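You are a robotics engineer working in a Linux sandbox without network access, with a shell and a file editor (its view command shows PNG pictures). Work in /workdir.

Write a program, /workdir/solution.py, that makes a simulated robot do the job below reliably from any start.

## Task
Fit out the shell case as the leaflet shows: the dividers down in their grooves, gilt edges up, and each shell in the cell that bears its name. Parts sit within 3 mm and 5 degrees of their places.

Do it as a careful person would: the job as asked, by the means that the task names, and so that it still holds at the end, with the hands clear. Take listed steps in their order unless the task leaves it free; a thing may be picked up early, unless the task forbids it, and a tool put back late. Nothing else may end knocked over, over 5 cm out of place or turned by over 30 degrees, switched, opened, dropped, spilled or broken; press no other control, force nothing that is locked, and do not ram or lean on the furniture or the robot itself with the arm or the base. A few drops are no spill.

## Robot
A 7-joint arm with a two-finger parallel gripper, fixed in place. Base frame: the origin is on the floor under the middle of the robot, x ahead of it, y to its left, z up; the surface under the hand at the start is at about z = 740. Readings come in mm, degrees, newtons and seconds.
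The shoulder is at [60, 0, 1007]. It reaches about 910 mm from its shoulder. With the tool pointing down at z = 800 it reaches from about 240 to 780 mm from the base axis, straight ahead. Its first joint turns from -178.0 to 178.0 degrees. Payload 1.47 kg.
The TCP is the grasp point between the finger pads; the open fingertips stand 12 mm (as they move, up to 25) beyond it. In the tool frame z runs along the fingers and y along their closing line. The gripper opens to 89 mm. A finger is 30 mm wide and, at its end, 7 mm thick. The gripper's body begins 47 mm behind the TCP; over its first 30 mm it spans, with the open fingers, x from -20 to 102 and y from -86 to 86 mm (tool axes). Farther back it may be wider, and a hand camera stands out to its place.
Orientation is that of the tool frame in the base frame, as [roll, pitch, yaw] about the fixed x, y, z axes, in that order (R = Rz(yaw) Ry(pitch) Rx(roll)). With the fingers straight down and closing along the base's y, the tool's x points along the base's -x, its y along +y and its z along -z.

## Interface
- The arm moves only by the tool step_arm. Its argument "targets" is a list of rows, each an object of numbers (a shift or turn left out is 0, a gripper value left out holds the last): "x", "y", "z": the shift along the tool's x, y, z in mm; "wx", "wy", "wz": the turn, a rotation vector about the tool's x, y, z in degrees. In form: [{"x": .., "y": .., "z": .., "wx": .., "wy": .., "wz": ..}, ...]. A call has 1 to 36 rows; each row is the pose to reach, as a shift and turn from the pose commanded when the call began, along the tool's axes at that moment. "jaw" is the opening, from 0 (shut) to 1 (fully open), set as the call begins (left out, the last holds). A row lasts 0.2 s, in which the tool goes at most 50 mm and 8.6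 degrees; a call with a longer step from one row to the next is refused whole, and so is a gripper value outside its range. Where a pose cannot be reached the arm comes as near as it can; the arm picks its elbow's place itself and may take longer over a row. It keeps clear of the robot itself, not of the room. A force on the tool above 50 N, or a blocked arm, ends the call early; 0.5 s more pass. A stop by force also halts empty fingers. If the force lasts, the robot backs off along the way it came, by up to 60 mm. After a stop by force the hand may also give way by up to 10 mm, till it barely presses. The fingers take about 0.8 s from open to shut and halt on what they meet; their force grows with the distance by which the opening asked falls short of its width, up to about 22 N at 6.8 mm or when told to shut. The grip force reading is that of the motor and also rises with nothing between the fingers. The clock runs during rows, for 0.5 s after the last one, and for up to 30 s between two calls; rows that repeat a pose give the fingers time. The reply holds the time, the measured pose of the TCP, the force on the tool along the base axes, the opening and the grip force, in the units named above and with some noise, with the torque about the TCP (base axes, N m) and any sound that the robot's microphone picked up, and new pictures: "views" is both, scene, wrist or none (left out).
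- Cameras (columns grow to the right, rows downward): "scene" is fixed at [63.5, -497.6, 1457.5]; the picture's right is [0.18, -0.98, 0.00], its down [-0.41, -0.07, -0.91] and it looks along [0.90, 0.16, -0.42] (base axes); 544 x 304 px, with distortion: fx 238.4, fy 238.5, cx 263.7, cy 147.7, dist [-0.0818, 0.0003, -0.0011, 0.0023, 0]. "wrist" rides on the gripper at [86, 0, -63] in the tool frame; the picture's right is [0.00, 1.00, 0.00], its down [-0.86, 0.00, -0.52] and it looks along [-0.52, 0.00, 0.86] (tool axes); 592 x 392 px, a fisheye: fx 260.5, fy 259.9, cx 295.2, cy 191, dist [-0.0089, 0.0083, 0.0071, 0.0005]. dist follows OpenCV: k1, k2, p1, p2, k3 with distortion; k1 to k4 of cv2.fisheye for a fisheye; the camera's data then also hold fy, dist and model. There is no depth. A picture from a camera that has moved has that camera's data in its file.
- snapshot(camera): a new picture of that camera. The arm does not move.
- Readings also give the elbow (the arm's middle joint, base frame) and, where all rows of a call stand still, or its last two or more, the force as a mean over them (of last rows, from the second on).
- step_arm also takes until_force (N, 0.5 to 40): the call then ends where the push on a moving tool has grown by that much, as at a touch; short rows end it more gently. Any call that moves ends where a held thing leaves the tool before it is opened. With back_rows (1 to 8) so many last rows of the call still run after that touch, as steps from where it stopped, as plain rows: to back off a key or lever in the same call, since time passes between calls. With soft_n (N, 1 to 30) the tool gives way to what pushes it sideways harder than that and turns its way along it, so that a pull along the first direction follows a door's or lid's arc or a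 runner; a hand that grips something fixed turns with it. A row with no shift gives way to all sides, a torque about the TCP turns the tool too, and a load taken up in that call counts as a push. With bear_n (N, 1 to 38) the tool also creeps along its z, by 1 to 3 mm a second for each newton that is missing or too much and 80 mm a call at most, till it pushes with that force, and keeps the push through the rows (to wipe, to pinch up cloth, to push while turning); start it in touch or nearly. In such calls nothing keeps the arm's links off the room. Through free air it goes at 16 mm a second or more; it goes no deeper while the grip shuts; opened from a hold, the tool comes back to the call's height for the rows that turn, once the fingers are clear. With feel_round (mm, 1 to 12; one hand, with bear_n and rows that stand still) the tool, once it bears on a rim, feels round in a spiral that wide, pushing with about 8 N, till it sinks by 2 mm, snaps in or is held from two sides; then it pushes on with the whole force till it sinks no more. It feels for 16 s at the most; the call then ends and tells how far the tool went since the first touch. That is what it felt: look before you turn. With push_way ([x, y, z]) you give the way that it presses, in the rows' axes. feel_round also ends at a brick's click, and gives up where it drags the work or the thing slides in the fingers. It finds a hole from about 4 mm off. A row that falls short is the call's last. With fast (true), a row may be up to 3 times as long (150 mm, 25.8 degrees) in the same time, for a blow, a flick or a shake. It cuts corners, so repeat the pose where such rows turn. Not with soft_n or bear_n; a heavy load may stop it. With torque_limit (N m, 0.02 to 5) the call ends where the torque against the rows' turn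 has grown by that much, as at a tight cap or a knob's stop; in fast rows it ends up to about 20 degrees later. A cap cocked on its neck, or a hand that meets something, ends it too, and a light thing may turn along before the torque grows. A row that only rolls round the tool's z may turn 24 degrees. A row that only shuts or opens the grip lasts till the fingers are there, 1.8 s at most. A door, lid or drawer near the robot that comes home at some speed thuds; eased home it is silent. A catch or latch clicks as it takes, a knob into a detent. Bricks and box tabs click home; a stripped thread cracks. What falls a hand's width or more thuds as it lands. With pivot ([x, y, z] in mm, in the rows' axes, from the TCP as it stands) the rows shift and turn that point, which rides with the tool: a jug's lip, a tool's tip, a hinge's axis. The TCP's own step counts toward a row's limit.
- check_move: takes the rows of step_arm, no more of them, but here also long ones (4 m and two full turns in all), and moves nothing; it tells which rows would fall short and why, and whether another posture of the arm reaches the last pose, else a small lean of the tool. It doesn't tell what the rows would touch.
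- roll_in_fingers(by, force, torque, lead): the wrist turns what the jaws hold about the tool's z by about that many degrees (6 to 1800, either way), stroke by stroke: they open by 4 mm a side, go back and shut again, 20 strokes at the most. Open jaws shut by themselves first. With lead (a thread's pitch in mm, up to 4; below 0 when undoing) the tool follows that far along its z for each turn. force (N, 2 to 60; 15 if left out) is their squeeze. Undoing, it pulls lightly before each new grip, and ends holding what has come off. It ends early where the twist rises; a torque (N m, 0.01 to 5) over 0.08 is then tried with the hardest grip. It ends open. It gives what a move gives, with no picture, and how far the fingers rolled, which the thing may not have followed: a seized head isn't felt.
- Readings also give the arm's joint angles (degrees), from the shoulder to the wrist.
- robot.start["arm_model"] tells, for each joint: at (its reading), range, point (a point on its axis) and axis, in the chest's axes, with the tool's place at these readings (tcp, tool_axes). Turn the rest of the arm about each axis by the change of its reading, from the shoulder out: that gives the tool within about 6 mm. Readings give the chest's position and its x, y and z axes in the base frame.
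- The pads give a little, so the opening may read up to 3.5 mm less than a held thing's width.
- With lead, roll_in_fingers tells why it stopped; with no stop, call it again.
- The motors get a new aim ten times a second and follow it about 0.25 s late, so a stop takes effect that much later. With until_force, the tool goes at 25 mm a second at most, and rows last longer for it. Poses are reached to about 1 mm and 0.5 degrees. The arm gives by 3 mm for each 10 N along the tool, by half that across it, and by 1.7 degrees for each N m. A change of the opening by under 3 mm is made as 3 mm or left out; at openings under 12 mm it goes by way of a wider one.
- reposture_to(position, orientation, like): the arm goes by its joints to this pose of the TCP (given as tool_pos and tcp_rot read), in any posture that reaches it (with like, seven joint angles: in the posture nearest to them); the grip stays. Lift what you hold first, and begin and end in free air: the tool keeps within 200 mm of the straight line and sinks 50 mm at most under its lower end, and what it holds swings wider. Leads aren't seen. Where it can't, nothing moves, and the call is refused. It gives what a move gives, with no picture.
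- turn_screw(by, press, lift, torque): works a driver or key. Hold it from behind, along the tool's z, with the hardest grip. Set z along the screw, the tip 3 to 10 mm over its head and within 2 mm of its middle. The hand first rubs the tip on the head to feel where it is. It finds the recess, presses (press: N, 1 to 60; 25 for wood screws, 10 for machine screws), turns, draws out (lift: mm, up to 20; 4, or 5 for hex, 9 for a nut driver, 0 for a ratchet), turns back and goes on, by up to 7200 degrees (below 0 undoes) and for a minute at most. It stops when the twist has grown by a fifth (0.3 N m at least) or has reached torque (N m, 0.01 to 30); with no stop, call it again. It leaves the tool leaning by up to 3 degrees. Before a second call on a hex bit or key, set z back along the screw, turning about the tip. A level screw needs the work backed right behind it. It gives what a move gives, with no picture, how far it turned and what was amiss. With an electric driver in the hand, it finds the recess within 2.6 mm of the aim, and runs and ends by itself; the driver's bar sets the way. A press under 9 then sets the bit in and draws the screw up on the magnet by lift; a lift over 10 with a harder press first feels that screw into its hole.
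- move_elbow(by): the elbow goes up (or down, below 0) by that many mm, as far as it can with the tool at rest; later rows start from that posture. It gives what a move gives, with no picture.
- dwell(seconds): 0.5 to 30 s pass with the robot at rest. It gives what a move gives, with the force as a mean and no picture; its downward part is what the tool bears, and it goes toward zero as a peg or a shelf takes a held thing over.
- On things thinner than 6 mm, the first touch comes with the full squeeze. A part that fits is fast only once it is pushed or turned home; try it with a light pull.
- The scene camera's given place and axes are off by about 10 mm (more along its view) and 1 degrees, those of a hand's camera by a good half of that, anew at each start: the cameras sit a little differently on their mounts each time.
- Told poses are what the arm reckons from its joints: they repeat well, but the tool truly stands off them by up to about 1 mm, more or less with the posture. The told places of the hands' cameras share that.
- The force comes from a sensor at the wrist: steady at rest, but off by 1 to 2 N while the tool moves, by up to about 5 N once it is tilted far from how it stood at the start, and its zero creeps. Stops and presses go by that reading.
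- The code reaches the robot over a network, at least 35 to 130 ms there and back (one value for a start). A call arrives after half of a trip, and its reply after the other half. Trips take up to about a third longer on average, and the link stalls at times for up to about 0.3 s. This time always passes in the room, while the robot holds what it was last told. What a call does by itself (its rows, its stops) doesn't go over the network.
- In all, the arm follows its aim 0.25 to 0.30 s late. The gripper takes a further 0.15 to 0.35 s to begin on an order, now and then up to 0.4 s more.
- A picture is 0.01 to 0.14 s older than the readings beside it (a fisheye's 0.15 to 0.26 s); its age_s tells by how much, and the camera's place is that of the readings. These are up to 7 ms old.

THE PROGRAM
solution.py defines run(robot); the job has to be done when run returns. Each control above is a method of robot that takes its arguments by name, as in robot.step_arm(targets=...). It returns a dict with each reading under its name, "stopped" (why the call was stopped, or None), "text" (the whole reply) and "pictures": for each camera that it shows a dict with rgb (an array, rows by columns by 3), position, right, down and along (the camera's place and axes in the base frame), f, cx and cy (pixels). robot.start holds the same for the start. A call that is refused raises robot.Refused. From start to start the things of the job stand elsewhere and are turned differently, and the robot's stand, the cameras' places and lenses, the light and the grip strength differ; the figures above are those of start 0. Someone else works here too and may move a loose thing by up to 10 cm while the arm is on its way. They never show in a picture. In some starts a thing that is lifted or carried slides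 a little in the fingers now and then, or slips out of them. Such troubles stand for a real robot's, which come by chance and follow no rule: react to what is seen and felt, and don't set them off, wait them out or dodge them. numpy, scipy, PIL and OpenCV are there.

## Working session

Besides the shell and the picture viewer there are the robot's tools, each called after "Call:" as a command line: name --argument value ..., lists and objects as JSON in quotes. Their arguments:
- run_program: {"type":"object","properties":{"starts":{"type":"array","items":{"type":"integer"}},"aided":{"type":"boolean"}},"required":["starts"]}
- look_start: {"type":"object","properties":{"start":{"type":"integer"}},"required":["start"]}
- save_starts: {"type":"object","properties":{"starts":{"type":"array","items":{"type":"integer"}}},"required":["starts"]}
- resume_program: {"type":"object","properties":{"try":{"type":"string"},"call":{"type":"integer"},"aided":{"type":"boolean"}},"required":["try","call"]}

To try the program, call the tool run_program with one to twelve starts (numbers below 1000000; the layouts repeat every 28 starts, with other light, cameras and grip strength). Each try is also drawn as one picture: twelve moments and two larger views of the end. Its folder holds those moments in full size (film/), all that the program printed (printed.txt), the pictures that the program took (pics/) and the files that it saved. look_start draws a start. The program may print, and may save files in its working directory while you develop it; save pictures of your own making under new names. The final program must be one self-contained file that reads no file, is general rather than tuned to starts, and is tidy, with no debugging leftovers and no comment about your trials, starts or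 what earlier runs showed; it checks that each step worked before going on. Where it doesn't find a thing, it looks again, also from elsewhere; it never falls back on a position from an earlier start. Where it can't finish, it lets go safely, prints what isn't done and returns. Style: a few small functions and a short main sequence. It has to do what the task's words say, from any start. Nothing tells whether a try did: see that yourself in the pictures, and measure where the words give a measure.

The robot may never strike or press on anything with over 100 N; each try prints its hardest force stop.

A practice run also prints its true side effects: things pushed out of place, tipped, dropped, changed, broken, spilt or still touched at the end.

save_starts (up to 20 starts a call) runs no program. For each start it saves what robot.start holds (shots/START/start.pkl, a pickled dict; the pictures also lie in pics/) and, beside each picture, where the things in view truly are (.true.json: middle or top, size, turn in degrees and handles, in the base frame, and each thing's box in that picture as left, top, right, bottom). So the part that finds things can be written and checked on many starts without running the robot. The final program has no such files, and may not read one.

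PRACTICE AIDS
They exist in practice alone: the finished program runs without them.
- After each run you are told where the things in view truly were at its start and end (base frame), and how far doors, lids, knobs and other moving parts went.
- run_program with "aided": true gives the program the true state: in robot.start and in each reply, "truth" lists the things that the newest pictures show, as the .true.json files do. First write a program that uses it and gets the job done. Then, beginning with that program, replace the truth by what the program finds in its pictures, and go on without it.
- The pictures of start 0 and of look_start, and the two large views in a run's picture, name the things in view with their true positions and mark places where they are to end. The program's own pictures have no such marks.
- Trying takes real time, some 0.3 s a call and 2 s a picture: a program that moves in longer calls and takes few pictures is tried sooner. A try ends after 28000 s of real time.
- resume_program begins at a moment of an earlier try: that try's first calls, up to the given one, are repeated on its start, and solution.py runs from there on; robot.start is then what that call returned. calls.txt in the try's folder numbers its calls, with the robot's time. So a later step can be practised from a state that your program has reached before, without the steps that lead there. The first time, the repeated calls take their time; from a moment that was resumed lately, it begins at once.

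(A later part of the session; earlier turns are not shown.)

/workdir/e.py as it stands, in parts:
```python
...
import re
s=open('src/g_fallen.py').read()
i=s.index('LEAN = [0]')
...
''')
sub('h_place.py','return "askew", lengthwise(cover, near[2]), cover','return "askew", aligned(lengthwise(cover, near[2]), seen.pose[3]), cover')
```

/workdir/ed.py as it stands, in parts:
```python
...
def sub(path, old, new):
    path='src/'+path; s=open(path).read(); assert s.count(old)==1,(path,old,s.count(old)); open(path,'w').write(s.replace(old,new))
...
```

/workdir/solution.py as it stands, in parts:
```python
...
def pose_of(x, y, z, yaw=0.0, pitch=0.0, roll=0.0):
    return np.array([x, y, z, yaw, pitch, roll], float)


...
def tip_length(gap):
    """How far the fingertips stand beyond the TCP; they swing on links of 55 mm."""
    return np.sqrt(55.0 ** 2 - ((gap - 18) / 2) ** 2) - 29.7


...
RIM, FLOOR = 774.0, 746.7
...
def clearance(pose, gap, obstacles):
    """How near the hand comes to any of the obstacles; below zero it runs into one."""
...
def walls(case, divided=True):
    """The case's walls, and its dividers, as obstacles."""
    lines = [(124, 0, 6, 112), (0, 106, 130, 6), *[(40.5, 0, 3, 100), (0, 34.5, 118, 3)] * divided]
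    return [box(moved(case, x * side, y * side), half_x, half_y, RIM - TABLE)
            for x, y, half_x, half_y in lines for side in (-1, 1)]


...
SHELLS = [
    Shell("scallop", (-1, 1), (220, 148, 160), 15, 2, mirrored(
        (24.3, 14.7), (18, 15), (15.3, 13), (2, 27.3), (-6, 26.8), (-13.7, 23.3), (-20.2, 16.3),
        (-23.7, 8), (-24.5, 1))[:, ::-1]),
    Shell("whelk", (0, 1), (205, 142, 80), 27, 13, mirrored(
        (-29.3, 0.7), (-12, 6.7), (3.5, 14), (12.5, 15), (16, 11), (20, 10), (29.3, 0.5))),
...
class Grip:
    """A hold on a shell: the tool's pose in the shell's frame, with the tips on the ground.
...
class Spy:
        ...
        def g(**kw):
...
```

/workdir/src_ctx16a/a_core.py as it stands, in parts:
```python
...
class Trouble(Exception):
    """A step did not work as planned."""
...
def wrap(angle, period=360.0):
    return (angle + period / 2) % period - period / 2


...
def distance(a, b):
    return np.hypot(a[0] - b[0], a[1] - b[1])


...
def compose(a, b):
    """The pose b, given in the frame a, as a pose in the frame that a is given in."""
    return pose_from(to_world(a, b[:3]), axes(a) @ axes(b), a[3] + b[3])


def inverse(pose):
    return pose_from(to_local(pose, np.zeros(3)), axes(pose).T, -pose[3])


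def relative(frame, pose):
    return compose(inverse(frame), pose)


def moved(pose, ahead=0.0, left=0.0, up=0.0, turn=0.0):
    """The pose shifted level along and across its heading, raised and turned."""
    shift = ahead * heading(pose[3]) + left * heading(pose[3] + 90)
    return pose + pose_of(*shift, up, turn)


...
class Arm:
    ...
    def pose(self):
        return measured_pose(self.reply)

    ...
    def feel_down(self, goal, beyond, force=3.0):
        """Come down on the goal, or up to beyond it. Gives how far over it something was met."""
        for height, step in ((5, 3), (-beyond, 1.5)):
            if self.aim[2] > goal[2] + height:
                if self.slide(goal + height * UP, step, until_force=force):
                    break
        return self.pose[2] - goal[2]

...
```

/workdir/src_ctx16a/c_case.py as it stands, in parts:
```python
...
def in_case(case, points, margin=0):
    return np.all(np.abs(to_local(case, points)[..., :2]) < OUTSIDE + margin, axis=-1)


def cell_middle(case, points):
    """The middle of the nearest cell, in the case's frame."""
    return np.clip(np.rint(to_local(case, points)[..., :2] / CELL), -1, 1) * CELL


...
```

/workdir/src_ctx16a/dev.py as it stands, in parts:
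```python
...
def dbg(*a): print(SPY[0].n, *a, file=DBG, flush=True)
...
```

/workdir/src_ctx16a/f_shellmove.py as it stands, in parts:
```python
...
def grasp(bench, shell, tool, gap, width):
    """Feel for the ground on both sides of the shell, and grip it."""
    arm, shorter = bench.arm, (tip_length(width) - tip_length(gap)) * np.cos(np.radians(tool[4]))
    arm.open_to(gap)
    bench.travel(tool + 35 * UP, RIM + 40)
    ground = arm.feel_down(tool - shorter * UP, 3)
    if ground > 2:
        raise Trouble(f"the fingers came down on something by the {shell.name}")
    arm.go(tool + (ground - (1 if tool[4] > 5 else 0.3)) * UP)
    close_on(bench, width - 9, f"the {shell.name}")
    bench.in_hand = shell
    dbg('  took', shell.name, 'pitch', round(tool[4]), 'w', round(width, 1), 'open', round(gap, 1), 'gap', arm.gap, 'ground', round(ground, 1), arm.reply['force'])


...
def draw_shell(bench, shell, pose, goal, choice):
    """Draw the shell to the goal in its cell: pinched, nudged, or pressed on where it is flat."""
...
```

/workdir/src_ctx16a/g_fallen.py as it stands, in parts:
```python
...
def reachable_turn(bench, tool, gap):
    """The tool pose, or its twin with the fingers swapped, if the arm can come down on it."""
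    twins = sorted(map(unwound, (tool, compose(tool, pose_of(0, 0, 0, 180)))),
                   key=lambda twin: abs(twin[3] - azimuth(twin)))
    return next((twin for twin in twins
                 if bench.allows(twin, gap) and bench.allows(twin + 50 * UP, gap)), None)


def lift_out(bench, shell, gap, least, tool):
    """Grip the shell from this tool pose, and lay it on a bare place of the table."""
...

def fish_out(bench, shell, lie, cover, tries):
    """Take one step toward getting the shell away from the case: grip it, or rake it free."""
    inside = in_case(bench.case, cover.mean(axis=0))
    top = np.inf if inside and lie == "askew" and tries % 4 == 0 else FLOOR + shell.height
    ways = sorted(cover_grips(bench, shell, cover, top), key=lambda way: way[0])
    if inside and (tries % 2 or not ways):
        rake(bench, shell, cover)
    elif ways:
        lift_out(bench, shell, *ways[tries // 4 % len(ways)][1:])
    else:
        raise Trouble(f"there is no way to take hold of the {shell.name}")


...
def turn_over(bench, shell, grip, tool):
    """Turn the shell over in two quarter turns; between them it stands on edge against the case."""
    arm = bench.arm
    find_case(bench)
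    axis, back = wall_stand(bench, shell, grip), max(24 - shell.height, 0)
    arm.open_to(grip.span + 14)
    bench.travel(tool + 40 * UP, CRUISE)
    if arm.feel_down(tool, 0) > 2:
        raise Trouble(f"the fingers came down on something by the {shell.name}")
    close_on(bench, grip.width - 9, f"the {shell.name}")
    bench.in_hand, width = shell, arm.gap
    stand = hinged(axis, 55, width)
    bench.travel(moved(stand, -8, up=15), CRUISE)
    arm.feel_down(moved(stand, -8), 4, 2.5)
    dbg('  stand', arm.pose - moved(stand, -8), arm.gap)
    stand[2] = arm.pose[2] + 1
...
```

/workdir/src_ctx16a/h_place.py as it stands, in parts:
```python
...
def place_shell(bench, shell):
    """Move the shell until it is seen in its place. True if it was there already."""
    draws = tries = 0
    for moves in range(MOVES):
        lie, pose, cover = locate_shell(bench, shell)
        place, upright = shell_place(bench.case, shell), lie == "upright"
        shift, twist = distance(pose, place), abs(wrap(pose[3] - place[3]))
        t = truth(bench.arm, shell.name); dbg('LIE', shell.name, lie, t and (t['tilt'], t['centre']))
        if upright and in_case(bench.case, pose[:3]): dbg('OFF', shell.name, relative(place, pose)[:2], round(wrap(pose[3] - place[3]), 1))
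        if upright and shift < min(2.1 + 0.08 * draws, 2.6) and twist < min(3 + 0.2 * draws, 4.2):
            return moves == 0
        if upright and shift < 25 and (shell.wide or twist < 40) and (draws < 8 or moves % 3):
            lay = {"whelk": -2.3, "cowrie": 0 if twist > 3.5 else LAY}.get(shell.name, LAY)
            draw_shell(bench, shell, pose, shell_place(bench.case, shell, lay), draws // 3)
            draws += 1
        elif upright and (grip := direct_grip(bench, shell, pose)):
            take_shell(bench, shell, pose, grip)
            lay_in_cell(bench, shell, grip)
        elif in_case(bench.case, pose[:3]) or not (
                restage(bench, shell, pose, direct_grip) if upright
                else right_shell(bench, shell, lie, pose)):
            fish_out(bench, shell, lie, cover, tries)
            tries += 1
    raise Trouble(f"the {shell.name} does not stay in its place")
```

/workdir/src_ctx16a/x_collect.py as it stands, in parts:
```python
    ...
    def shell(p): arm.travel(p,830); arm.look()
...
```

```bash
cd /workdir && cat src/d_div.py src/d_stray.py
```

```text
# ---------------------------------------------------------------- the dividers

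HALF_LENGTH = {"long": 122.5, "short": 104.5}
GROOVES = [("long", pose_of(0, 34.5, 0)), ("long", pose_of(0, -34.5, 0)),
           ("short", pose_of(40.5, 0, 0, 90)), ("short", pose_of(-40.5, 0, 0, 90))]
DIVIDER_GAP, SLOT_PITCH, RACK = 28.0, 48.0, (90, 100)


def divider_pattern(kind, like=gold, flank=9):
    half = HALF_LENGTH[kind]
    pattern = [(like, 0.6, patch(half, 0))]
    for side in (-1, 1):
        pattern += [(like, -0.3, patch(half, 0, y=flank * side)),
                    (like, 0.2, patch(6, 0, x=(half - 9) * side)),
                    (like, -0.2, patch(6, 1, x=(half + 10) * side))]
    return pattern


def gilt_stretches(kind):
    """From where to where the edge is gilt; the notches cut it into three on a long divider."""
    half = HALF_LENGTH[kind]
    return np.reshape([-half, *[-44, -37, 37, 44] * (kind == "long"), half], (-1, 2))


def divider_edges(kind):
    edges = []
    for start, end in gilt_stretches(kind):
        edges += [edge((start + 3, y, 0), (end - 3, y, 0), (0, -y / 3, 0), GILT) for y in (-3, 3)]
        edges += [edge((x, -1, 0), (x, 1, 0), (inward, 0, 0), GILT)
                  for x, inward in ((start, 1), (end, -1))]
    return lambda eye: np.concatenate(edges)


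def shows_gilt(view, kind, pose):
    """Whether the gilt edge is in view, and begins and ends where it should."""
    line = patch(HALF_LENGTH[kind] + 10, 0, step=1)
    bounds, points = gilt_stretches(kind).ravel(), to_world(pose, line)
    colours = view.colours(points[None])[0]
    telling = view.sees(points) & (np.abs(line[:, :1] - bounds).min(axis=1) > 2)
    telling &= ndimage.minimum_filter1d(colours.max(axis=1), 9) > 35
    wrong = np.where(np.searchsorted(bounds, line[:, 0]) % 2, gold(colours) < 0.1, gold(colours) > 0.5)
    return telling.mean() > 0.3 and np.sum(wrong & telling) < 3


def measure_divider(view, kind, near):
    """The pose of the middle of the gilt edge, if a divider of this kind stands near there."""
    score, rough = search(view, divider_pattern(kind), near, (30, 12), 1.5, np.arange(-3, 3.1, 0.75))
    for start in (near, rough) * int(score > 0.25):
        pose = fit([view], divider_edges(kind), start, LEVEL, (8, 5, 3))[1]
        if shows_gilt(view, kind, pose):
            return pose
    return None


def spot_rack(view, case):
    """Roughly the pose of one of the dividers that stand outside the case."""
    score, line = search(view, divider_pattern("short"), *WHOLE_TABLE, 3, range(0, 180, 2),
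                         lambda points: ~in_case(case, points))
    return line if score > 0.35 else None


def racked_dividers(bench, count):
    """The kinds and poses of the dividers in the rack, from the nearest to the farthest."""
    found = []
    for height in (240, 290, 200):
        line = bench.seek("the rack", lambda view: spot_rack(view, bench.case), bench.rack)
        view, found = bench.look_down(line, height), []
        line = search(view, divider_pattern("short"), line, (30, 24), 2, range(-8, 9))[1]
        for slot in range(-3, 4):
            for kind in HALF_LENGTH:
                pose = measure_divider(view, kind, moved(line, left=SLOT_PITCH * slot))
                if pose is not None and not in_case(bench.case, pose[:3]):
                    found.append((kind, pose))
                    break
        if len(found) >= count:
            break
    if found:
        bench.rack = np.mean([pose for _, pose in found], axis=0)
    return sorted(found, key=lambda item: distance(item[1], SHOULDER))


def divider_grips():
    """Tool poses in a divider's frame, the handiest first."""
    grips = []
    for offset, pitch in itertools.product((13, 6, 0, -8, -20, -30, -45, -60), range(0, 41, 5)):
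        lean = pose_of(offset, 0, -23 if offset > -50 else -17, 0, pitch)
        grip = compose(lean + 15 * np.sin(np.radians(pitch)) * UP, tip_length(6) * UP)
        grips.append((abs(pitch - 24) + abs(offset - 13 + pitch / 3), grip))
    return [grip for _, grip in sorted(grips, key=lambda item: item[0])]


def gripping_pose(bench, divider, grip, obstacles=()):
    """A tool pose that holds the divider so, from either end, with room to lift it; or None."""
    poses = [unwound(compose(moved(divider, turn=turn), grip)) for turn in (0, 180)]
    for pose in sorted(poses, key=lambda pose: abs(pose[3] - azimuth(pose))):
        if bench.allows(pose) and bench.allows(pose + 60 * UP) and clearance(pose, 14, obstacles) > 2:
            return pose
    return None


def seating_pose(bench, kind, groove, grip):
    around = walls(bench.case, False) + walls(bench.case)[6:] * (kind == "short")
    return gripping_pose(bench, compose(bench.case, groove), grip, around)


def plan_divider(bench, kind, divider, groove):
    """A grip that suits both where the divider stands and its groove; or None."""
    return next((grip for grip in divider_grips() if gripping_pose(bench, divider, grip) is not None
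                 and seating_pose(bench, kind, groove, grip) is not None), None)


def grip_divider(bench, kind, divider, grip, pose):
    """Measure the divider once more from just over the tool pose, and take hold of it."""
    arm = bench.arm
    arm.open_to(50)
    divider = measure_divider(bench.look_from(pose + 60 * UP), kind, divider)
    if divider is None:
        raise Trouble(f"the {kind} divider is no longer where it was")
    pose = compose(aligned(divider, pose[3]), grip)
    arm.open_to(DIVIDER_GAP)
    arm.go(pose + 30 * UP)
    arm.go(pose, 3, until_force=5)
    close_on(bench, 0, f"the {kind} divider")


def turn_rack(bench, handle, angles):
    """Turn the rack on the spot, by the first of the angles that suits, holding a short divider."""
    side = np.sign(to_local(handle, bench.rack_middle[:3])[1])
    middle = moved(handle, left=1.5 * SLOT_PITCH * side)
    for angle, grip in itertools.product(angles, divider_grips()):
        start = gripping_pose(bench, handle, grip)
        turns = np.linspace(0, angle, 20)
        if start is not None and all(bench.allows(turned_about(start, middle, t)) for t in turns):
            grip_divider(bench, "short", handle, grip, start)
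            stopped = bench.arm.follow([turned_about(bench.arm.aim, middle, t) for t in turns[1:]],
                                       until_force=12)
            bench.rack_turn += bench.arm.aim[3] - bench.taken_at[3]
            bench.arm.open_to(DIVIDER_GAP)
            withdraw(bench.arm)
            if not stopped:
                return
            break
    raise Trouble("the rack cannot be turned")


def pick_divider(bench, kind, groove, left):
    """The farthest divider of this kind in the rack, which holds so many; and the others there.

    A rack that is partly out of reach is turned, and turned back before the last one is taken.
    """
    for _ in range(4):
        racked = racked_dividers(bench, left)
        divider = next((pose for name, pose in racked[::-1] if name == kind), None)
        if divider is None:
            raise Trouble(f"there is no {kind} divider in the rack")
        middle = bench.rack if left == len(GROOVES) else bench.rack_middle
        aside = to_local(divider, middle[:3])[1]
        bench.rack_middle = moved(divider, left=aside - wrap(aside - SLOT_PITCH / 2, SLOT_PITCH))
        if len(racked) == 1 and abs(bench.rack_turn) > 8:
            turn_rack(bench, divider, [-bench.rack_turn])
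        elif plan_divider(bench, kind, divider, groove) is None:
            turn_rack(bench, racked[0][1], [
                angle for angle in sorted(range(-90, 91, 10), key=abs)[1:] if all(
                    plan_divider(bench, name, turned_about(pose, bench.rack_middle, angle * share),
                                 groove) is not None
                    for name, pose in racked for share in (0.65, 1))])
        else:
            return divider, [item for item in racked if item[1] is not divider]
    raise Trouble(f"the {kind} divider is out of reach")


def aim_divider(bench, kind, groove, grip):
    """Bring the held divider over its groove and measure both.

    Gives the tool pose that seats it, and how far it has slid down in the fingers.
    """
    arm = bench.arm
    for _ in range(3):
        pose = seating_pose(bench, kind, groove, grip)
        if pose is None:
            break
        bench.travel(pose + 58 * UP, RIM + 60)
        view = arm.look()
        if sees_case(bench, view):
            level, slid = (fit([view], divider_edges(kind), compose(view.tool, inverse(grip)),
                               [4, 2, 10 * free, 1, 3 * free, 0], (10, 5, 3))[1] for free in (0, 1))
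            dbg('held', relative(compose(view.tool, inverse(grip)), level), relative(level, slid), arm.gap)
            seat = aligned(compose(bench.case, groove), pose[3])
            return compose(seat, relative(level, view.tool)), level[2] - slid[2]
        find_case(bench)
    raise Trouble(f"the {kind} divider cannot be brought over its groove")


def take_deeper(arm, tool):
    """Let the divider that stands on its edge settle between the fingers, and grip it from there."""
    arm.open_to(12)
    arm.slide(tool, 2, until_force=4)
    arm.open_to(0)


def grip_anew(bench, kind, groove, grip):
    """Stand the held divider on the rim beside its groove, and take it as deep as at first."""
    arm = bench.arm
    stand = moved(seating_pose(bench, kind, groove, grip), left=9, up=RIM - FLOOR + 0.5)
    bench.travel(stand + 30 * UP, 0)
    arm.feel_down(stand, 0)
    dbg('  anew', arm.pose - stand, arm.gap)
    take_deeper(arm, stand)
    arm.go(stand + 30 * UP, 10)


def lower_divider(arm, seat):
    """Lower the divider, trying a little to each side where it catches. True if it went in."""
    shifts = np.array([(0, 0.6, 0, 0), (0.7, 0, 0, 0), (0, 0.4, 0, 0.3), (0, 0.4, 0, -0.3),
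                       (0, 1.3, 0, 0), (1.5, 0, 0, 0), (2.5, 0, 0, 0)])
    arm.go(seat + 35 * UP, 10)
    for shift in [(), *(side * shift for shift in shifts for side in (1, -1))]:
        pose = moved(seat, *shift)
        arm.slide(pose + min(arm.aim[2] + 2.5 - seat[2], 35) * UP)
        arm.slide(pose - UP, 1, until_force=2.2)
        if 2 < arm.pose[2] - seat[2] < 20:
            dbg('  push', round(arm.pose[2] - seat[2], 1))
            arm.slide(pose - UP, 1, until_force=7)
        dbg('  lower', shift, round(arm.pose[2] - seat[2], 1), arm.reply['force'], arm.reply['ft_torque'])
        if not 9 < arm.pose[2] - seat[2] < 28.5:
            break
    return arm.pose[2] < seat[2] + 9


def seat_divider(bench, kind, groove, grip):
    """Set the held divider into its groove; one that has slid in the fingers is gripped anew."""
    arm = bench.arm
    for count in range(4):
        seat, slid = aim_divider(bench, kind, groove, grip)
        if (slid < 6 or count % 2) and lower_divider(arm, seat):
            return
        if not arm.holding:
            break
        grip_anew(bench, kind, groove, grip)
    raise Trouble(f"the {kind} divider does not go into its groove")


def pressed_home(bench, kind, groove):
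    """Press on the gilt edge with shut fingers. True if it is level with the rim."""
    arm = bench.arm
    seats = (seating_pose(bench, kind, groove, grip) for grip in divider_grips())
    seat = next((seat for seat in seats if seat is not None), None)
    if seat is None:
        raise Trouble(f"the {kind} divider is out of reach in the case")
    touch = seat + (RIM - to_world(seat, [-15, 0, -tip_length(0)])[2]) * UP
    arm.open_to(0)
    bench.travel(touch + 15 * UP, CRUISE)
    height = arm.feel_down(touch, 5, 8)
    withdraw(arm)
    dbg('pressed', round(height, 1))
    return -4.5 < height < 2


# ---------------------------------------------------------------- a divider that has slipped out

WOOD = paint((0.14, -0.29, 4.8), (0.12, 0.14, 1.0))
NOTCHES = {"long": (40.5, 1), "short": (34.5, -1)}


def rack_boxes(middle):
    """The rack's plate and its two rails."""
    return [box(middle, 83, 95, 6)] + [box(moved(middle, x), 8, 95, 15) for x in (-75, 75)]


def hidden_by(view, boxes):
    """Which pixels show these boxes."""
    mask = np.zeros(view.rgb.shape[:2], np.uint8)
    for (pose, half), part in itertools.product(boxes, np.linspace(-1, 1, 7)):
        for pixel in view.project(grid(pose + part * half[2] * UP, *half[:2], 3)).reshape(-1, 2):
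            cv2.circle(mask, np.int32(pixel + 0.5), 4, 1, -1)
    return mask > 0


class Overlay:
    """Several views laid over each other, with the pale wood and gilt that are not accounted for.

    Each image holds where these show, and what speaks for a wooden face and for a gilt one.
    """

    def __init__(self, views, rack, dividers):
        self.views, self.rack, self.images = views, rack, []
        for view in views:
            clear = ~hidden_by(view, dividers) & (view.rgb.max(axis=-1) > 35)
            gilt, bare = gold(view.rgb) * clear, clear & ~hidden_by(view, rack)
            body = np.maximum(np.minimum(1.5 * WOOD(view.rgb), 1) * bare, gilt)
            wooden = (body - 0.5) * bare
            self.images.append(np.float32(np.dstack([body, wooden, wooden + 3 * gilt - 0.5 * clear])))

    def colours(self, points):
        return np.mean([sample(image[..., 0], view.project(points))
                        for view, image in zip(self.views, self.images)], axis=0)

    def sees(self, points):
        return True

    def settle(self, kind, pose):
        """The pose of a divider's middle, near this one, that explains most; with its score."""
        x, across = np.meshgrid(np.linspace(-1, 1, 99) * HALF_LENGTH[kind], np.linspace(-0.9, 0.9, 7))
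        crossing, half = NOTCHES[kind]
        notched = np.where((np.abs(np.abs(x) - crossing) < 3.5) & (half * across > 0.1), -2, 1)
        faces = []
        for side in (-1, 1):
            faces += [(np.dstack([x, 3 * side + 0 * x, 14 * across]), [0, 28 * side, 0], 1, notched),
                      (np.dstack([x, 3 * across, 14 * side + 0 * x]), [0, 0, 6 * side], 1 + (side > 0), 1)]

        def placed(change):
            return compose(pose, change * [3, 1, 1, 0.5, 0.5, 5])

        def loss(change):
            place, score = placed(change), 0
            frame = axes(place)
            for view, image in zip(self.views, self.images):
                sight = unit((view.position - place[:3]) @ frame * [0, 1, 1])
                for points, normal, channel, weight in (face for face in faces if sight @ face[1] > 0):
                    pixels = view.project(points @ frame.T + place[:3])
                    score += sight @ normal * np.mean(weight * sample(image, pixels)[..., channel])
            line = place[:3] + x[0, :, None] * frame[:, 0]
            ground = TABLE + np.max([2 * part[1][2] * over(part, line) for part in self.rack], axis=0)
            return 0.3 * np.max(ground + 2 - line[:, 2], initial=0) - score / len(self.views)

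        best = optimize.minimize(loss, np.zeros(6), options={"maxiter": 20}, jac=lambda change: [
            loss(change + step / 2) - loss(change - step / 2) for step in np.eye(6)])
        return -best.fun, placed(best.x)


def ring_views(bench, place):
    views = [bench.look_down(place, 270)]
    for way in azimuth(place) + np.arange(-150, 151, 60):
        spot = moved(pose_of(*place[:2], 0, way), 140)
        views.append(bench.look_down(spot, 240, (5, 15, 25, 33), [way, azimuth(place)]))
    return views


def locate_divider(bench, kind):
    """The pose of the middle of the divider that left the hand, however it lies."""
    bench.arm.open_to(FULL_GAP)
    pattern = divider_pattern(kind, np.float32, 24)
    for place in (bench.left_at, bench.rack_middle, bench.case):
        overlay = Overlay(ring_views(bench, place), rack_boxes(bench.rack_middle), bench.standing)
        score, rough = best_of(search(overlay, pattern, pose_of(*place[:2], z), (170, 170), 3,
                                      range(0, 180, 2)) for z in range(745, 800, 10))
        if score > 0.2:
            score, body = best_of(overlay.settle(kind, rough + pose_of(0, 0, 0, 0, 0, roll))
                                  for roll in range(-150, 180, 60))
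            dbg('  stray', round(score, 2), body); TRUE_DIV(bench, kind, body)
            if score > 0.3:
                return body
    raise Trouble(f"the {kind} divider is not to be seen")


def cross_grips(bench, body):
    """Ways to grip the divider across from above, however it is rolled: cost, gap, tool pose."""
    plate, *rails = rack_boxes(bench.rack_middle)
    width, height = (np.abs(heading(body[5] + turn)) @ [6, 28] for turn in (0, 90))
    for along, pitch, room in itertools.product(range(-105, 106, 15), (0, 15, 30), (24, 16, 8)):
        spot = to_world(body, [along, 0, 0])
        around = walls(bench.case, False) + bench.standing + rails + [plate] * (not over(plate, spot))
        gaps = width + room, width, 6 if spot[2] < RIM else width
        for level in [max(spot[2] - 7, TABLE)] + [RIM + 2] * int(spot[2] < RIM < spot[2] + height / 2 - 6):
            tips = pose_of(*spot[:2], level + 15 * heading(pitch)[1], aligned(body, azimuth(spot))[3], pitch)
            tool = unwound(compose(tips, tip_length(gaps[0]) * UP))
            free = min(clearance(tool, gap, around) for gap in gaps)
            if free > 0.5 and all(bench.allows(tool + up * UP, gaps[0]) for up in (0, 60)):
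                yield abs(along) + pitch - 3 * room - 15 * min(free, 4), gaps[0], tool
                break


def shove_divider(bench, kind, body):
    """Push the divider out of a narrow place along its length, with the shut fingers."""
    arm, line = bench.arm, aligned(body, azimuth(body))
    around = walls(bench.case, False) + bench.standing + rack_boxes(bench.rack_middle)
    sides = sorted((1, -1), key=lambda side: (not any(cross_grips(bench, moved(line, -55 * side))),
                                              abs(distance(moved(line, -55 * side), SHOULDER) - 480)))
    for side, aside, level, pitch in itertools.product(
            sides, (0, 4, -4, 8, -8, 12, -12), (1.5, 7.5, 16.5), (0, 20, 40)):
        end = to_world(line, [side * (HALF_LENGTH[kind] + 25), 0, 0])
        low = max(end[2] - 7, TABLE + level)
        tips = pose_of(*end[:2], low + 15 * heading(pitch)[1], line[3], pitch)
        start = unwound(compose(moved(tips, left=aside), tip_length(0) * UP))
        path = [moved(start, -side * way) for way in range(0, 81, 20)]
        if low < end[2] + 3 and all(clearance(pose, 0, around) > 1 and bench.allows(pose + up * UP, 0)
                                    for pose in path for up in (0, 50)):
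            arm.open_to(0)
            bench.travel(start + 45 * UP, CRUISE)
            if arm.feel_down(start, 0) < 6:
                arm.slide(moved(arm.aim, -80 * side), 5, until_force=6)
                dbg('  shoved', side, aside, pitch, low, arm.pose - start, arm.force)
                arm.slide(moved(arm.aim, 3 * side))
                bench.left_at = moved(line, -55 * side)
                return withdraw(arm)
            withdraw(arm)
    raise Trouble(f"there is no way to take hold of the {kind} divider")


def pinch_pose(bench, body, spare):
    """For a divider that lies flat and raised: its hinge, and a grip on it that leans halfway over.

    One finger is then under the gilt edge. None if there is no such grip.
    """
    side = np.sign(body[5])
    around = walls(bench.case, False) + bench.standing + rack_boxes(bench.rack_middle)
    hinge = moved(np.r_[body[:4], 0, 48 * side], 0, 14 * side, -1)
    for pitch, turn in itertools.product((0, 15), (0, 180)):
        tool = unwound(compose(hinge, compose(pose_of(0, 0, 2, turn, pitch), tip_length(52) * UP)))
        way = [compose(tool, up * UP) for up in (0, 15, 45)]
        if all(bench.allows(pose, 52, spare) and clearance(pose, 52, around) > 2 + spare for pose in way):
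            return hinge, tool
    return None


def resting_poses(bench, kind):
    """Poses on top of the case in which a divider is well supported and askew to all grooves."""
    props = walls(bench.case, False) + bench.standing
    yaws = [bench.case[3] + turn for turn in range(0, 360, 15) if turn % 90]
    yaws.sort(key=lambda yaw: abs(wrap(yaw - azimuth(bench.case))))
    for yaw, place in itertools.product(yaws[:10], np.random.permutation(patch(96, 84, step=12))):
        rest = pose_of(*to_world(bench.case, place), yaw)
        points = grid(rest, HALF_LENGTH[kind] - 12, 24, 3)
        borne = np.any([over(prop, points) for prop in props], axis=0)
        if borne[:, :22].any(axis=1).all() and borne[:, -22:].any(axis=1).all():
            yield rest


def lay_on_case(bench, kind, body, roll):
    """Lay the held divider, whose middle has this pose, across the case with this roll."""
    arm, grip = bench.arm, relative(body, bench.arm.aim)
    for spare, rest in itertools.product((3, 0.5), resting_poses(bench, kind)):
        goal = rest + pose_of(0, 0, np.abs(heading(roll)) @ [14, 3], 0, 0, roll)
        tool = unwound(compose(goal, grip))
        if all(bench.allows(tool + up * UP) for up in (0, 50)) and (
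                abs(roll) < 80 or pinch_pose(bench, goal, spare)):
            break
    else:
        raise Trouble(f"there is no place to lay the {kind} divider")
    arm.go(arm.aim + 15 * UP, 5)
    bench.travel(tool + 25 * UP, RIM + 70)
    height = arm.feel_down(tool, 10, 4)
    dbg('  put down', round(height, 1), arm.gap, arm.force)
    if roll == 0:
        take_deeper(arm, tool + UP)
    bench.left_at, bench.stood = goal, rest + 28 * UP
    arm.open_to(arm.gap + 10)
    arm.go(arm.aim + 35 * UP, 10)


def raise_divider(bench, kind, hinge, tool):
    """Tip the flat divider up into the closing fingers, and stand it across the case."""
    arm = bench.arm
    arm.open_to(52)
    bench.travel(compose(tool, 45 * UP), RIM + 100)
    arm.go(tool, 3, until_force=5)
    arm.open_to(16)
    arm.go(tool + 8 * UP, 2)
    close_on(bench, 0, f"the {kind} divider")
    dbg('  pinched', arm.gap, arm.force)
    lay_on_case(bench, kind, aligned(compose(hinge, 14 * UP), tool[3]), 0)


def carry_divider(bench, kind, body, gap, tool):
    """Grip the divider across and lay it on the case, flat or on edge as the fingers turn it.

    One that they turn gilt edge down is let go at a slant, so that it falls flat.
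    """
    arm = bench.arm
    arm.open_to(gap)
    bench.travel(tool + 40 * UP, CRUISE)
    height = arm.feel_down(tool, 0)
    dbg('  across', round(height, 1), round(gap), arm.force)
    if height > 12:
        raise Trouble(f"the fingers came down on something by the {kind} divider")
    arm.slide(arm.aim + 0.7 * (height > 1) * UP)
    close_on(bench, 0, f"the {kind} divider")
    dbg('  got', arm.gap, arm.force)
    body = aligned(body, tool[3])
    roll = 90 * np.sign(body[5]) if arm.gap > 15 else 0
    lay_on_case(bench, kind, np.r_[body[:5], roll], roll or 30 * (abs(body[5]) > 90))


def regain_divider(bench, kind):
    """Get the divider that left the hand to stand upright again; gives the pose of its gilt edge."""
    for _ in range(6):
        bench.arm.open_to(FULL_GAP)
        divider = measure_divider(bench.look_down(bench.stood, 240), kind, bench.stood)
        if divider is not None:
            return divider
        body = locate_divider(bench, kind)
        flat = abs(abs(body[5]) - 90) < 25 and abs(body[4]) < 1 and abs(body[2] - RIM - 2) < 3
        pinch = flat and pinch_pose(bench, np.r_[body[:2], RIM + 3, body[3:]], -2)
        ways = sorted(cross_grips(bench, body), key=lambda way: way[0] + np.random.uniform(0, 30))
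        if pinch:
            raise_divider(bench, kind, *pinch)
        elif ways:
            carry_divider(bench, kind, body, *ways[0][1:])
        else:
            shove_divider(bench, kind, body)
    raise Trouble(f"the {kind} divider cannot be stood up again")


def fit_divider(bench, index):
    """Set a divider into its groove, until it is seen and felt to be down in it."""
    kind, groove = GROOVES[index]
    arm = bench.arm
    for _ in range(4):
        arm.open_to(FULL_GAP)
        view, seat = find_case(bench), compose(bench.case, groove)
        line = to_world(seat, patch(HALF_LENGTH[kind] - 10, 1))[None]
        if gold(view.colours(line)[view.sees(line)]).mean() > 0.5 and pressed_home(bench, kind, groove):
            bench.stood = None
            return
        if bench.stood is None:
            divider, others = pick_divider(bench, kind, groove, len(GROOVES) - index)
            others += [(name, compose(bench.case, pose)) for name, pose in GROOVES[:index]]
            bench.standing = [box(pose, HALF_LENGTH[name], 3, RIM - TABLE) for name, pose in others]
        else:
            divider = regain_divider(bench, kind)
        grip = plan_divider(bench, kind, divider, groove)
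        if grip is None:
            raise Trouble(f"the {kind} divider is out of reach")
        grip_divider(bench, kind, divider, grip, gripping_pose(bench, divider, grip))
        bench.stood = divider
        arm.go(arm.aim + 15 * UP, 5)
        arm.go(arm.aim + 43 * UP, 15)
        DROP(bench, kind, groove, grip)
        seat_divider(bench, kind, groove, grip)
        bench.left_at = arm.pose
        arm.open_to(14)
        withdraw(arm)
    raise Trouble(f"the {kind} divider is not down in its groove")
```

```bash
cd /workdir && cat > t1.py <<'E'
from solution import *
case = pose_of(0,0,RIM)
for sh in SHELLS:
    if sh.wide:
        print(sh.name, [(t, round(g.width,1), round(g.span,1), g.square, np.round(g.middle[:2],1).tolist()) for t in range(0,180,9) for g in [Grip(sh,t,0)]])
for yaw in range(48,62,2):
    print(yaw, [(gap, round(clearance(pose_of(0,0,FLOOR+1+tip_length(gap),yaw), gap, walls(case)),2)) for gap in (50,51,52,53)])
E
python t1.py; cat res.py; cat src/x_shell.py; cat src/x_dropshell.py
```

```text
scallop [(0, np.float64(48.7), np.float64(48.9), True, [-0.0, -0.1]), (9, np.float64(50.6), np.float64(50.8), np.False_, [-2.7, 0.4]), (18, np.float64(52.1), np.float64(52.3), np.False_, [-0.4, 1.2]), (27, np.float64(53.0), np.float64(53.2), np.False_, [-0.6, 1.2]), (36, np.float64(53.3), np.float64(53.5), True, [-0.5, 0.7]), (45, np.float64(52.9), np.float64(53.1), np.False_, [-0.3, 0.3]), (54, np.float64(52.5), np.float64(52.5), np.False_, [2.4, 2.2]), (63, np.float64(52.1), np.float64(52.3), np.False_, [-0.9, -3.7]), (72, np.float64(53.7), np.float64(53.9), np.False_, [0.3, -0.1]), (81, np.float64(54.6), np.float64(54.6), True, [0.1, -0.0]), (90, np.float64(54.4), np.float64(54.5), True, [-0.0, 0.0]), (99, np.float64(54.2), np.float64(54.3), np.False_,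 [-0.1, -0.0]), (108, np.float64(53.4), np.float64(53.4), np.False_, [-0.5, -0.2]), (117, np.float64(51.7), np.float64(51.9), np.False_, [0.4, -2.9]), (126, np.float64(52.9), np.float64(52.9), np.False_, [-2.6, 3.1]), (135, np.float64(53.6), np.float64(53.8), np.False_, [0.5, 0.5]), (144, np.float64(54.1), np.float64(54.3), True, [0.7, 1.0]), (153, np.float64(53.6), np.float64(53.8), np.False_, [0.7, 1.3]), (162, np.float64(52.6), np.float64(52.7), np.False_, [0.4, 1.3]), (171, np.float64(50.9), np.float64(51.0), np.False_, [3.8, 0.3])]
starfish [(0, np.float64(52.3), np.float64(52.3), True, [1.5, -0.0]), (9, np.float64(51.7), np.float64(51.7), np.False_, [5.6, -0.5]), (18, np.float64(49.7), np.float64(49.7), False, [0.8, -2.5]), (27, np.float64(51.7), np.float64(51.7), np.False_, [-4.3, -3.7]), (36, np.float64(52.3), np.float64(52.3), True, [-1.2, -0.9]), (45, np.float64(51.7), np.float64(51.7), np.False_, [-4.8, -2.9]), (54, np.float64(49.7), np.float64(49.7), False, [-2.1, 1.5]), (63, np.float64(51.7), np.float64(51.7), np.False_, [1.3, 5.5]), (72, np.float64(52.3), np.float64(52.3), True, [0.5, 1.4]), (81, np.float64(51.7), np.float64(51.7), np.False_, [2.2, 5.2]), (90, np.float64(49.7), np.float64(49.7), False, [2.6, -0.0]), (99, np.float64(51.7), np.float64(51.7), np.False_, [2.2, -5.2]), (108, np.float64(52.3), np.float64(52.3), True, [0.5, -1.4]), (117, np.float64(51.7), np.float64(51.7), np.False_, [1.3, -5.5]), (126, np.float64(49.7), np.float64(49.7), False, [-2.1, -1.5]), (135, np.float64(51.7), np.float64(51.7), np.False_, [-4.8, 2.9]), (144, np.float64(52.3), np.float64(52.3), True, [-1.2, 0.9]), (153, np.float64(51.7), np.float64(51.7), np.False_, [-4.3, 3.7]), (162, np.float64(49.7), np.float64(49.7), False, [0.8, 2.5]), (171, np.float64(51.7), np.float64(51.7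), np.False_, [5.6, 0.5])]
48 [(50, np.float64(-1.06)), (51, np.float64(-1.39)), (52, np.float64(-1.73)), (53, np.float64(-2.06))]
50 [(50, np.float64(-0.56)), (51, np.float64(-0.88)), (52, np.float64(-1.2)), (53, np.float64(-1.52))]
52 [(50, np.float64(-0.02)), (51, np.float64(-0.33)), (52, np.float64(-0.64)), (53, np.float64(-0.94))]
54 [(50, np.float64(0.56)), (51, np.float64(0.26)), (52, np.float64(-0.03)), (53, np.float64(-0.33))]
56 [(50, np.float64(0.86)), (51, np.float64(0.45)), (52, np.float64(0.03)), (53, np.float64(-0.38))]
58 [(50, np.float64(0.36)), (51, np.float64(-0.07)), (52, np.float64(-0.49)), (53, np.float64(-0.92))]
60 [(50, np.float64(-0.1)), (51, np.float64(-0.53)), (52, np.float64(-0.97)), (53, np.float64(-1.4))]
# res.py main run_dir call : like resume.sh, adding the olive's first sighting where the state lacks it
import sys,pickle,re,subprocess
from lib import *
main,d,call=sys.argv[1],sys.argv[2],int(sys.argv[3])
st=dict(pickle.load(open(f'runs/{d}/states.pkl','rb'))[call])
if not st.get('backs'):
    run,s=d[:3],int(d.split('start')[1]); L=RL(run,s); sh=SHELLS[-1]
    for l in open(f'runs/{d}/dbg.txt'):
        if re.match(r'(\d+)  see olive',l):
            k=int(l.split()[0]); v=VV(L[k][1]); near=pose_of(*[float(x) for x in re.findall(r'\[([^\]]*)\]',l)[-1].split()][:3])
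            st['backs']={'olive':np.round(speckles(v,sh,measure_shell(v,sh,near,np.array(st['case'])).pose).astype(float),2).tolist()}; break
for a in sys.argv[4:]: exec(a)
subprocess.run(['./build.sh',main]); open('solution.py','a').write(f'STATE = {st}\n')


def attempt(bench, step, *arguments, tries=3):
    for left in reversed(range(tries)):
        try:
            return step(bench, *arguments)
        except Exception as trouble:
            dbg('TROUBLE', trouble if isinstance(trouble, Trouble) else 'CRASH ' + traceback.format_exc())
            let_go(bench)
            if not left or 'does not stay' in str(trouble):
                raise Trouble(trouble) from None

MOVES = 14
def run(robot):
    global PEEKING; PEEKING = True
    bench = Bench(robot); arm = bench.arm
    shell = next(s for s in SHELLS if s.name == STATE['todo'])
    try:
        attempt(bench, place_shell, shell, tries=4); ok = 'ok'
    except Trouble as e: ok = 'FAILED ' + str(e)
    t = truth(arm, shell.name)
    dbg('RESULT', shell.name, ok, t and (t['tilt'], relative(shell_place(bench.case, shell), pose_of(*t['centre'], t['yaw']))[:2], round(wrap(t['yaw'] - bench.case[3]))))


def attempt(bench, step, *arguments, tries=3):
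    for left in reversed(range(tries)):
        try:
            return step(bench, *arguments)
        except Exception as trouble:
            dbg('TROUBLE', trouble if isinstance(trouble, Trouble) else 'CRASH ' + traceback.format_exc())
            let_go(bench)
            if not left or 'does not stay' in str(trouble):
                raise Trouble(trouble) from None

MOVES = 14
DROPPED = set()
def DROP_SHELL(bench, shell, grip):
    if shell in DROPPED: return
    DROPPED.add(shell); arm = bench.arm
    rng = np.random.default_rng(int(abs(bench.case[0] * 100)) + len(DROPPED))
    goal = grip.on(shell_place(bench.case, shell)) + 42 * UP
    start = arm.aim.copy(); way = goal - start; n = np.linalg.norm(way[:3])
    parts = [t for t in np.linspace(0, 1, 100) if in_case(bench.case, (start + t * way)[:3], 10)]
    part = rng.uniform(parts[0], 1.05)
    step = min(30 / n, 7 / (np.abs(way[3:]).sum() + 1))
    first = min(max(part - 2 * step, 0), 1)
    bench.travel(start + first * way, 0)
    arm.follow([start + min(first + k * step, 1) * way for k in (1, 2, 3, 4)], jaw=min(1, (arm.gap + 10) / FULL_GAP))
    arm.open_to(FULL_GAP); here = arm.aim.copy()
    bench.leave(pose_of(*here[:2], TABLE)); bench.look_down(here, 220); t = truth(arm, shell.name)
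    if t:
        p = np.array(t['centre'], float); loc = to_local(bench.case, p)
        dbg('DROP', shell.name, 'in' if in_case(bench.case, p) else 'out', 'cell', cell_middle(bench.case, p) / CELL, 'off', loc[:2] - cell_middle(bench.case, p), 'z', round(p[2] - FLOOR), 'yaw', round(wrap(t['yaw'] - bench.case[3])), 'tilt', t['tilt'])
    else: dbg('DROP', shell.name, 'unseen')
    raise Trouble('dropped')

def run(robot):
    bench = Bench(robot); arm = bench.arm
    attempt(bench, get_bearings)
    for index in range(4): attempt(bench, fit_divider, index, tries=6)
    bench.divided = True; survey(bench); dbg('SURVEYED')
    source = np.mean(list(bench.shells.values()), axis=0)
    for shell in sorted(SHELLS, key=lambda shell: -distance(shell_place(bench.case, shell), source)):
        try:
            attempt(bench, place_shell, shell, tries=4); ok = 'ok'
        except Trouble as e: ok = 'FAILED ' + str(e)
        t = truth(arm, shell.name); c = truth(arm, 'shell case')
        dbg('RESULT', shell.name, ok, t and (t['tilt'], relative(shell_place(bench.case, shell), pose_of(*t['centre'], t['yaw']))[:2], round(wrap(t['yaw'] - bench.case[3]))))
```

```bash
cd /workdir && python - <<'E'
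from ed import *
sub('f_shellmove.py','if ground > 2:','if ground > 4:')
sub('g_fallen.py','if arm.feel_down(tool, 0) > 2:','if arm.feel_down(tool, 0) > 4:')
E
grep -n "> 2\b\|< 2\b\|> 5\b" src/[a-h]*.py; python drops.py 071 all | grep -i "scallop\|starfish"; cat runs/0[5-7]*/dbg.txt | grep " pressed " | awk '{print $3}' | sort -n | uniq -c | awk '{printf "%s:%s ", $2, $1}'
```

```text
src/d_div.py:41:    telling = view.sees(points) & (np.abs(line[:, :1] - bounds).min(axis=1) > 2)
src/d_div.py:98:        if bench.allows(pose) and bench.allows(pose + 60 * UP) and clearance(pose, 14, obstacles) > 2:
src/d_div.py:258:    return -4.5 < height < 2
src/d_stray.py:155:        if all(bench.allows(pose, 52, spare) and clearance(pose, 52, around) > 2 + spare for pose in way):
src/dev.py:41:                if q['tilt'] > 5 and ('shell' in q['name'] or 'divider' in q['name'] or 'star' in q['name']) and 'leaflet' not in q['name'] and key not in TILTS: TILTS.add(key); dbg('TILT', q['name'], q['centre'], q['yaw'], q['tilt'])
src/f_shellmove.py:107:    arm.go(tool + (ground - (1 if tool[4] > 5 else 0.3)) * UP)
src/f_shellmove.py:147:    if height > 5 or not arm.holding:
src/f_shellmove.py:241:        down = (height - 0.5 if height > 2 else 0.5) * UP
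0 784 starfish out cell [ 0 -1] off [ 44 -126 ] z 1 yaw 54 tilt 157 |  B157! B157! U157tL B157 B157 B157 A157 A157s- A157 A157s- A157 A157s- B157kk B157k B157k B157k! | FAILED the starfish does not stay in its place (157, ([2.2, 7.2]), 75)
0 1235 scallop in cell [1 1] off [-184 -02] z 19 yaw 119 tilt 119 |  A119s+ B167t!! | FAILED the scallop is not to be seen (167, ([401.9,   6.8]), -16)
2 876 scallop in cell [0 1] off [ 09 -36] z 6 yaw 10 tilt 0 |  U0kk U0k U0k U0k U0k U0k U0kk U0k U0k U0k U0k U0k U0k U0k! | FAILED the scallop does not stay in its place (0, ([79.1, -2.6]), 7)
2 1240 starfish out cell [-0 1] off [-226 669] z 14 yaw -17 tilt 43 |  A43s+ U0tL U0 | ok (0, ([1.6, 1.5]), 1)
3 750 scallop out cell [-1 -1] off [-748 249] z 0 yaw -49 tilt 0 |  U0t U0tL U0d U0 | ok (0, ([0.7, 1.2]), 2)
3 846 starfish in cell [-0 0] off [-126 42] z 5 yaw 62 tilt 157 |  A157s- A157k A157k B157k A157s- B157kk B157kk A157k A157s- B157k A157k B157k B157kk B157k! | FAILED the starfish does not stay in its place (157, ([-1.2, 13. ]), 5
6 289 scallop out cell [1 1] off [ 51 881] z 0 yaw 149 tilt 167 |  B167t B167T U0tL U0 | ok (0, ([ 0.1, -0.2]), 2)
6 1241 starfish out cell [ 1 -1] off [977 143] z -1 yaw -89 tilt 157 |  B157! B157! B157! | FAILED the fingers did not get the starfish (157, ([185.7, -67.6]), -6
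10 258 scallop in cell [0 1] off [265 41] z 24 yaw 27 tilt 49 |  A49s- B167k B167k B167 B167 B167 B167 B167 B167 B167 B167 B167 B167 B167! | FAILED the scallop does not stay in its place (167, ([81.7,  3.2]), 15
10 1127 starfish in cell [1 1] off [-10 24] z 22 yaw -14 tilt 96 |  A96s+ B157! A157s+ B157! B157! | FAILED the fingers did not get the starfish (157, ([293.9,  75.6]), -1
13 940 starfish in cell [0 0] off [273 77] z 19 yaw 68 tilt 99 |  A99s+ B157T! U0t U0tL U0 | ok (0, ([2.9, 0.8]), -1)
13 1537 scallop out cell [-1 1] off [-1069 1083] z 0 yaw -100 tilt 0 |  U0tL U0 | ok (0, ([-0.4,  0.6]), 3)
-1.8:2 -1.7:2 -1.6:2 -1.5:4 -1.4:4 -1.3:2 -1.2:5 -1.1:7 -1.0:7 -0.9:9 -0.8:21 -0.7:23 -0.6:19 -0.5:20 -0.4:39 -0.3:41 -0.2:34 -0.1:23 -0.0:4 0.0:15 pressed:21 0.1:10 0.2:4 0.3:11 0.4:9 0.5:1 1.0:1 1.5:1 1.6:1 1.7:1 1.8:2 1.9:1 
```

```bash
cd /workdir && python - <<'E'
from ed import *
sub('d_div.py','return -4.5 < height < 2','return -4.5 < height < 4')
sub('g_fallen.py','''def fish_out(bench''','''def ease_out(bench, shell, pose, tries):
    """Take one step toward getting a wide shell that lies flat out of its cell.

    The fingers fit round it only along the cell's diagonal, so it is first drawn to suit that.
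    """
    middle = compose(bench.case, pose_of(*cell_middle(bench.case, pose[:3]), FLOOR - RIM))
    grips = [grip for grip in (Grip(shell, turn, 0) for turn in range(0, 360, 18)) if grip.width < 50]
    ways = [(compose(moved(middle, turn=turn), inverse(grip.middle)), turn)
            for turn in (55, -55) for grip in grips]
    goal, turn = min(ways, key=lambda way: abs(wrap(way[0][3] - pose[3])))
    tool = reachable_turn(bench, moved(middle, up=tip_length(51), turn=turn), 51)
    dbg('  ease', relative(goal, pose)[:2], round(wrap(goal[3] - pose[3])), tries)
    if tool is None:
        raise Trouble(f"the {shell.name} cannot be reached in its cell")
    if tries % 5 == 4 or distance(pose, goal) < 1.5 and abs(wrap(goal[3] - pose[3])) < 5:
        lift_out(bench, shell, 51, 10, tool)
    else:
        draw_shell(bench, shell, pose, goal, tries // 5)


def fish_out(bench''')
sub('h_place.py','''        elif in_case(bench.case, pose[:3]) or not (''','''        elif shell.wide and lie != "askew" and in_case(bench.case, pose[:3]):
            ease_out(bench, shell, pose, tries)
            tries += 1
        elif in_case(bench.case, pose[:3]) or not (''')
E
python res.py src/x_shell.py 076_start361 596 "st['todo']='scallop'"; grep -n "^59[0-9] " runs/076_start361/calls_log.txt | cut -c1-120
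```

```text
590:590 1038.8 fish_out>lift_out>open_to [511.4, 278.4, 771.7, 1.3, -0.0, 0.0] e [-0.1, -0.0, 0.4, -0.2] F [-0.3, 0.5, 0
591:591 1040.3 fish_out>lift_out>withdraw [512.0, 278.0, 813.4, 1.3, 0.1, 0.0] e [0.5, -0.4, -0.6, -0.2] F [-0.1, 0.4, 0
592:592 1042.1 place_shell>locate_shell>open_to [511.1, 278.4, 813.9, 1.3, -0.0, 0.0] e [-0.6, 0.1, 0.1, -0.1] F [-0.2, 
593:593 1043.0 look_down>look_from>travel [511.2, 277.5, 850.3, 1.3, 0.1, 0.0] e [-0.5, -0.8, 0.3, -0.1] F [-0.1, 0.1, 0
594:594 1044.9 look_down>look_from>travel [461.7, 243.8, 849.7, 31.2, 15.2, -0.3] e [-0.2, -0.4, -0.3, -0.1] F [-0.3, 0.
595:595 1045.7 look_down>look_from>travel [462.1, 244.0, 826.7, 31.0, 15.0, -0.2] e [0.2, -0.2, -0.2, -0.3] F [-0.3, 0.3
596:596 1046.8 look_down>look_from>look [462.0, 244.1, 826.7, 31.1, 15.1, -0.2] e [0.0, -0.0, -0.1, -0.1] F [-0.3, 0.5, 
597:597 1048.1 view_shell>look_down>look_from [461.5, 244.6, 850.1, 31.1, 15.1, -0.2] e [-0.5, 0.5, 0.1, -0.1] F [-0.2, 
598:598 1049.7 view_shell>look_down>look_from [418.4, 218.0, 959.9, 31.4, 0.3, -0.1] e [-0.6, -0.0, -0.1, 0.1] F [0.2, 0
599:599 1052.9 look_down>look_from>straighten [418.1, 217.8, 959.6, 31.4, 0.4, -0.3] e  F [-0.1, 0.4, 0.3] [-0.06, 0.0, 
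```

Call:
resume_program --try "076_start361" --call 596 --aided true

```text
start 361: the program ran to its end; ended at 1972 s after 512 calls; force stops 0; side effects: none; picture: runs/077_start361/film.png
truly, at the start (base frame, mm): shell case middle [509.0, 200.0, 757.0], turned -89.0 degrees; long divider middle [590.0, 538.0, 760.0], turned -8.0 degrees; long divider middle [584.0, 490.0, 760.0], turned -8.0 degrees; short divider middle [577.0, 443.0, 760.0], turned -8.0 degrees; short divider middle [570.0, 395.0, 760.0], turned -8.0 degrees; small scallop shell middle [580.0, -58.0, 747.0], turned -3.0 degrees; small whelk shell middle [761.0, -19.0, 753.0], turned 91.0 degrees; small cockle shell middle [305.0, -82.0, 750.0], turned 127.0 degrees; small cowrie shell middle [836.0, 30.0, 750.0], turned 158.0 degrees; small red starfish middle [668.0, 102.0, 747.0], turned -175.0 degrees; small moon snail shell middle [690.0, -26.0, 750.0], turned -161.0 degrees; small turret shell middle [850.0, -127.0, 749.0], turned -69.0 degrees; small urchin shell middle [550.0, -207.0, 751.0], turned 154.0 degrees; small olive shell middle [447.0, -54.0, 750.0], turned 170.0 degrees
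truly, at the end (base frame, mm): shell case middle [448.0, 226.0, 757.0], turned -89.0 degrees; long divider middle [482.0, 227.0, 760.0], turned 91.0 degrees; long divider middle [414.0, 225.0, 760.0], turned 91.0 degrees; short divider middle [449.0, 186.0, 760.0], turned 1.0 degrees; short divider middle [447.0, 266.0, 760.0], turned 1.0 degrees; small scallop shell middle [511.0, 298.0, 753.0], turned 143.0 degrees; small whelk shell middle [761.0, -19.0, 753.0], turned 91.0 degrees; small cockle shell middle [305.0, -82.0, 750.0], turned 127.0 degrees; small cowrie shell middle [442.0, 306.0, 756.0], turned -89.0 degrees; small red starfish middle [668.0, 102.0, 747.0], turned -175.0 degrees; small moon snail shell middle [690.0, -26.0, 750.0], turned -161.0 degrees; small turret shell middle [372.0, 304.0, 755.0], turned -89.0 degrees; small urchin shell middle [550.0, -207.0, 751.0], turned 154.0 degrees; small olive shell middle [447.0, -54.0, 750.0], turned 170.0 degrees; divider block middle [580.0, 466.0, 747.0], turned -8.0 degrees; shell case leaflet middle [884.0, 308.0, 873.0], turned -92.0 degrees
```

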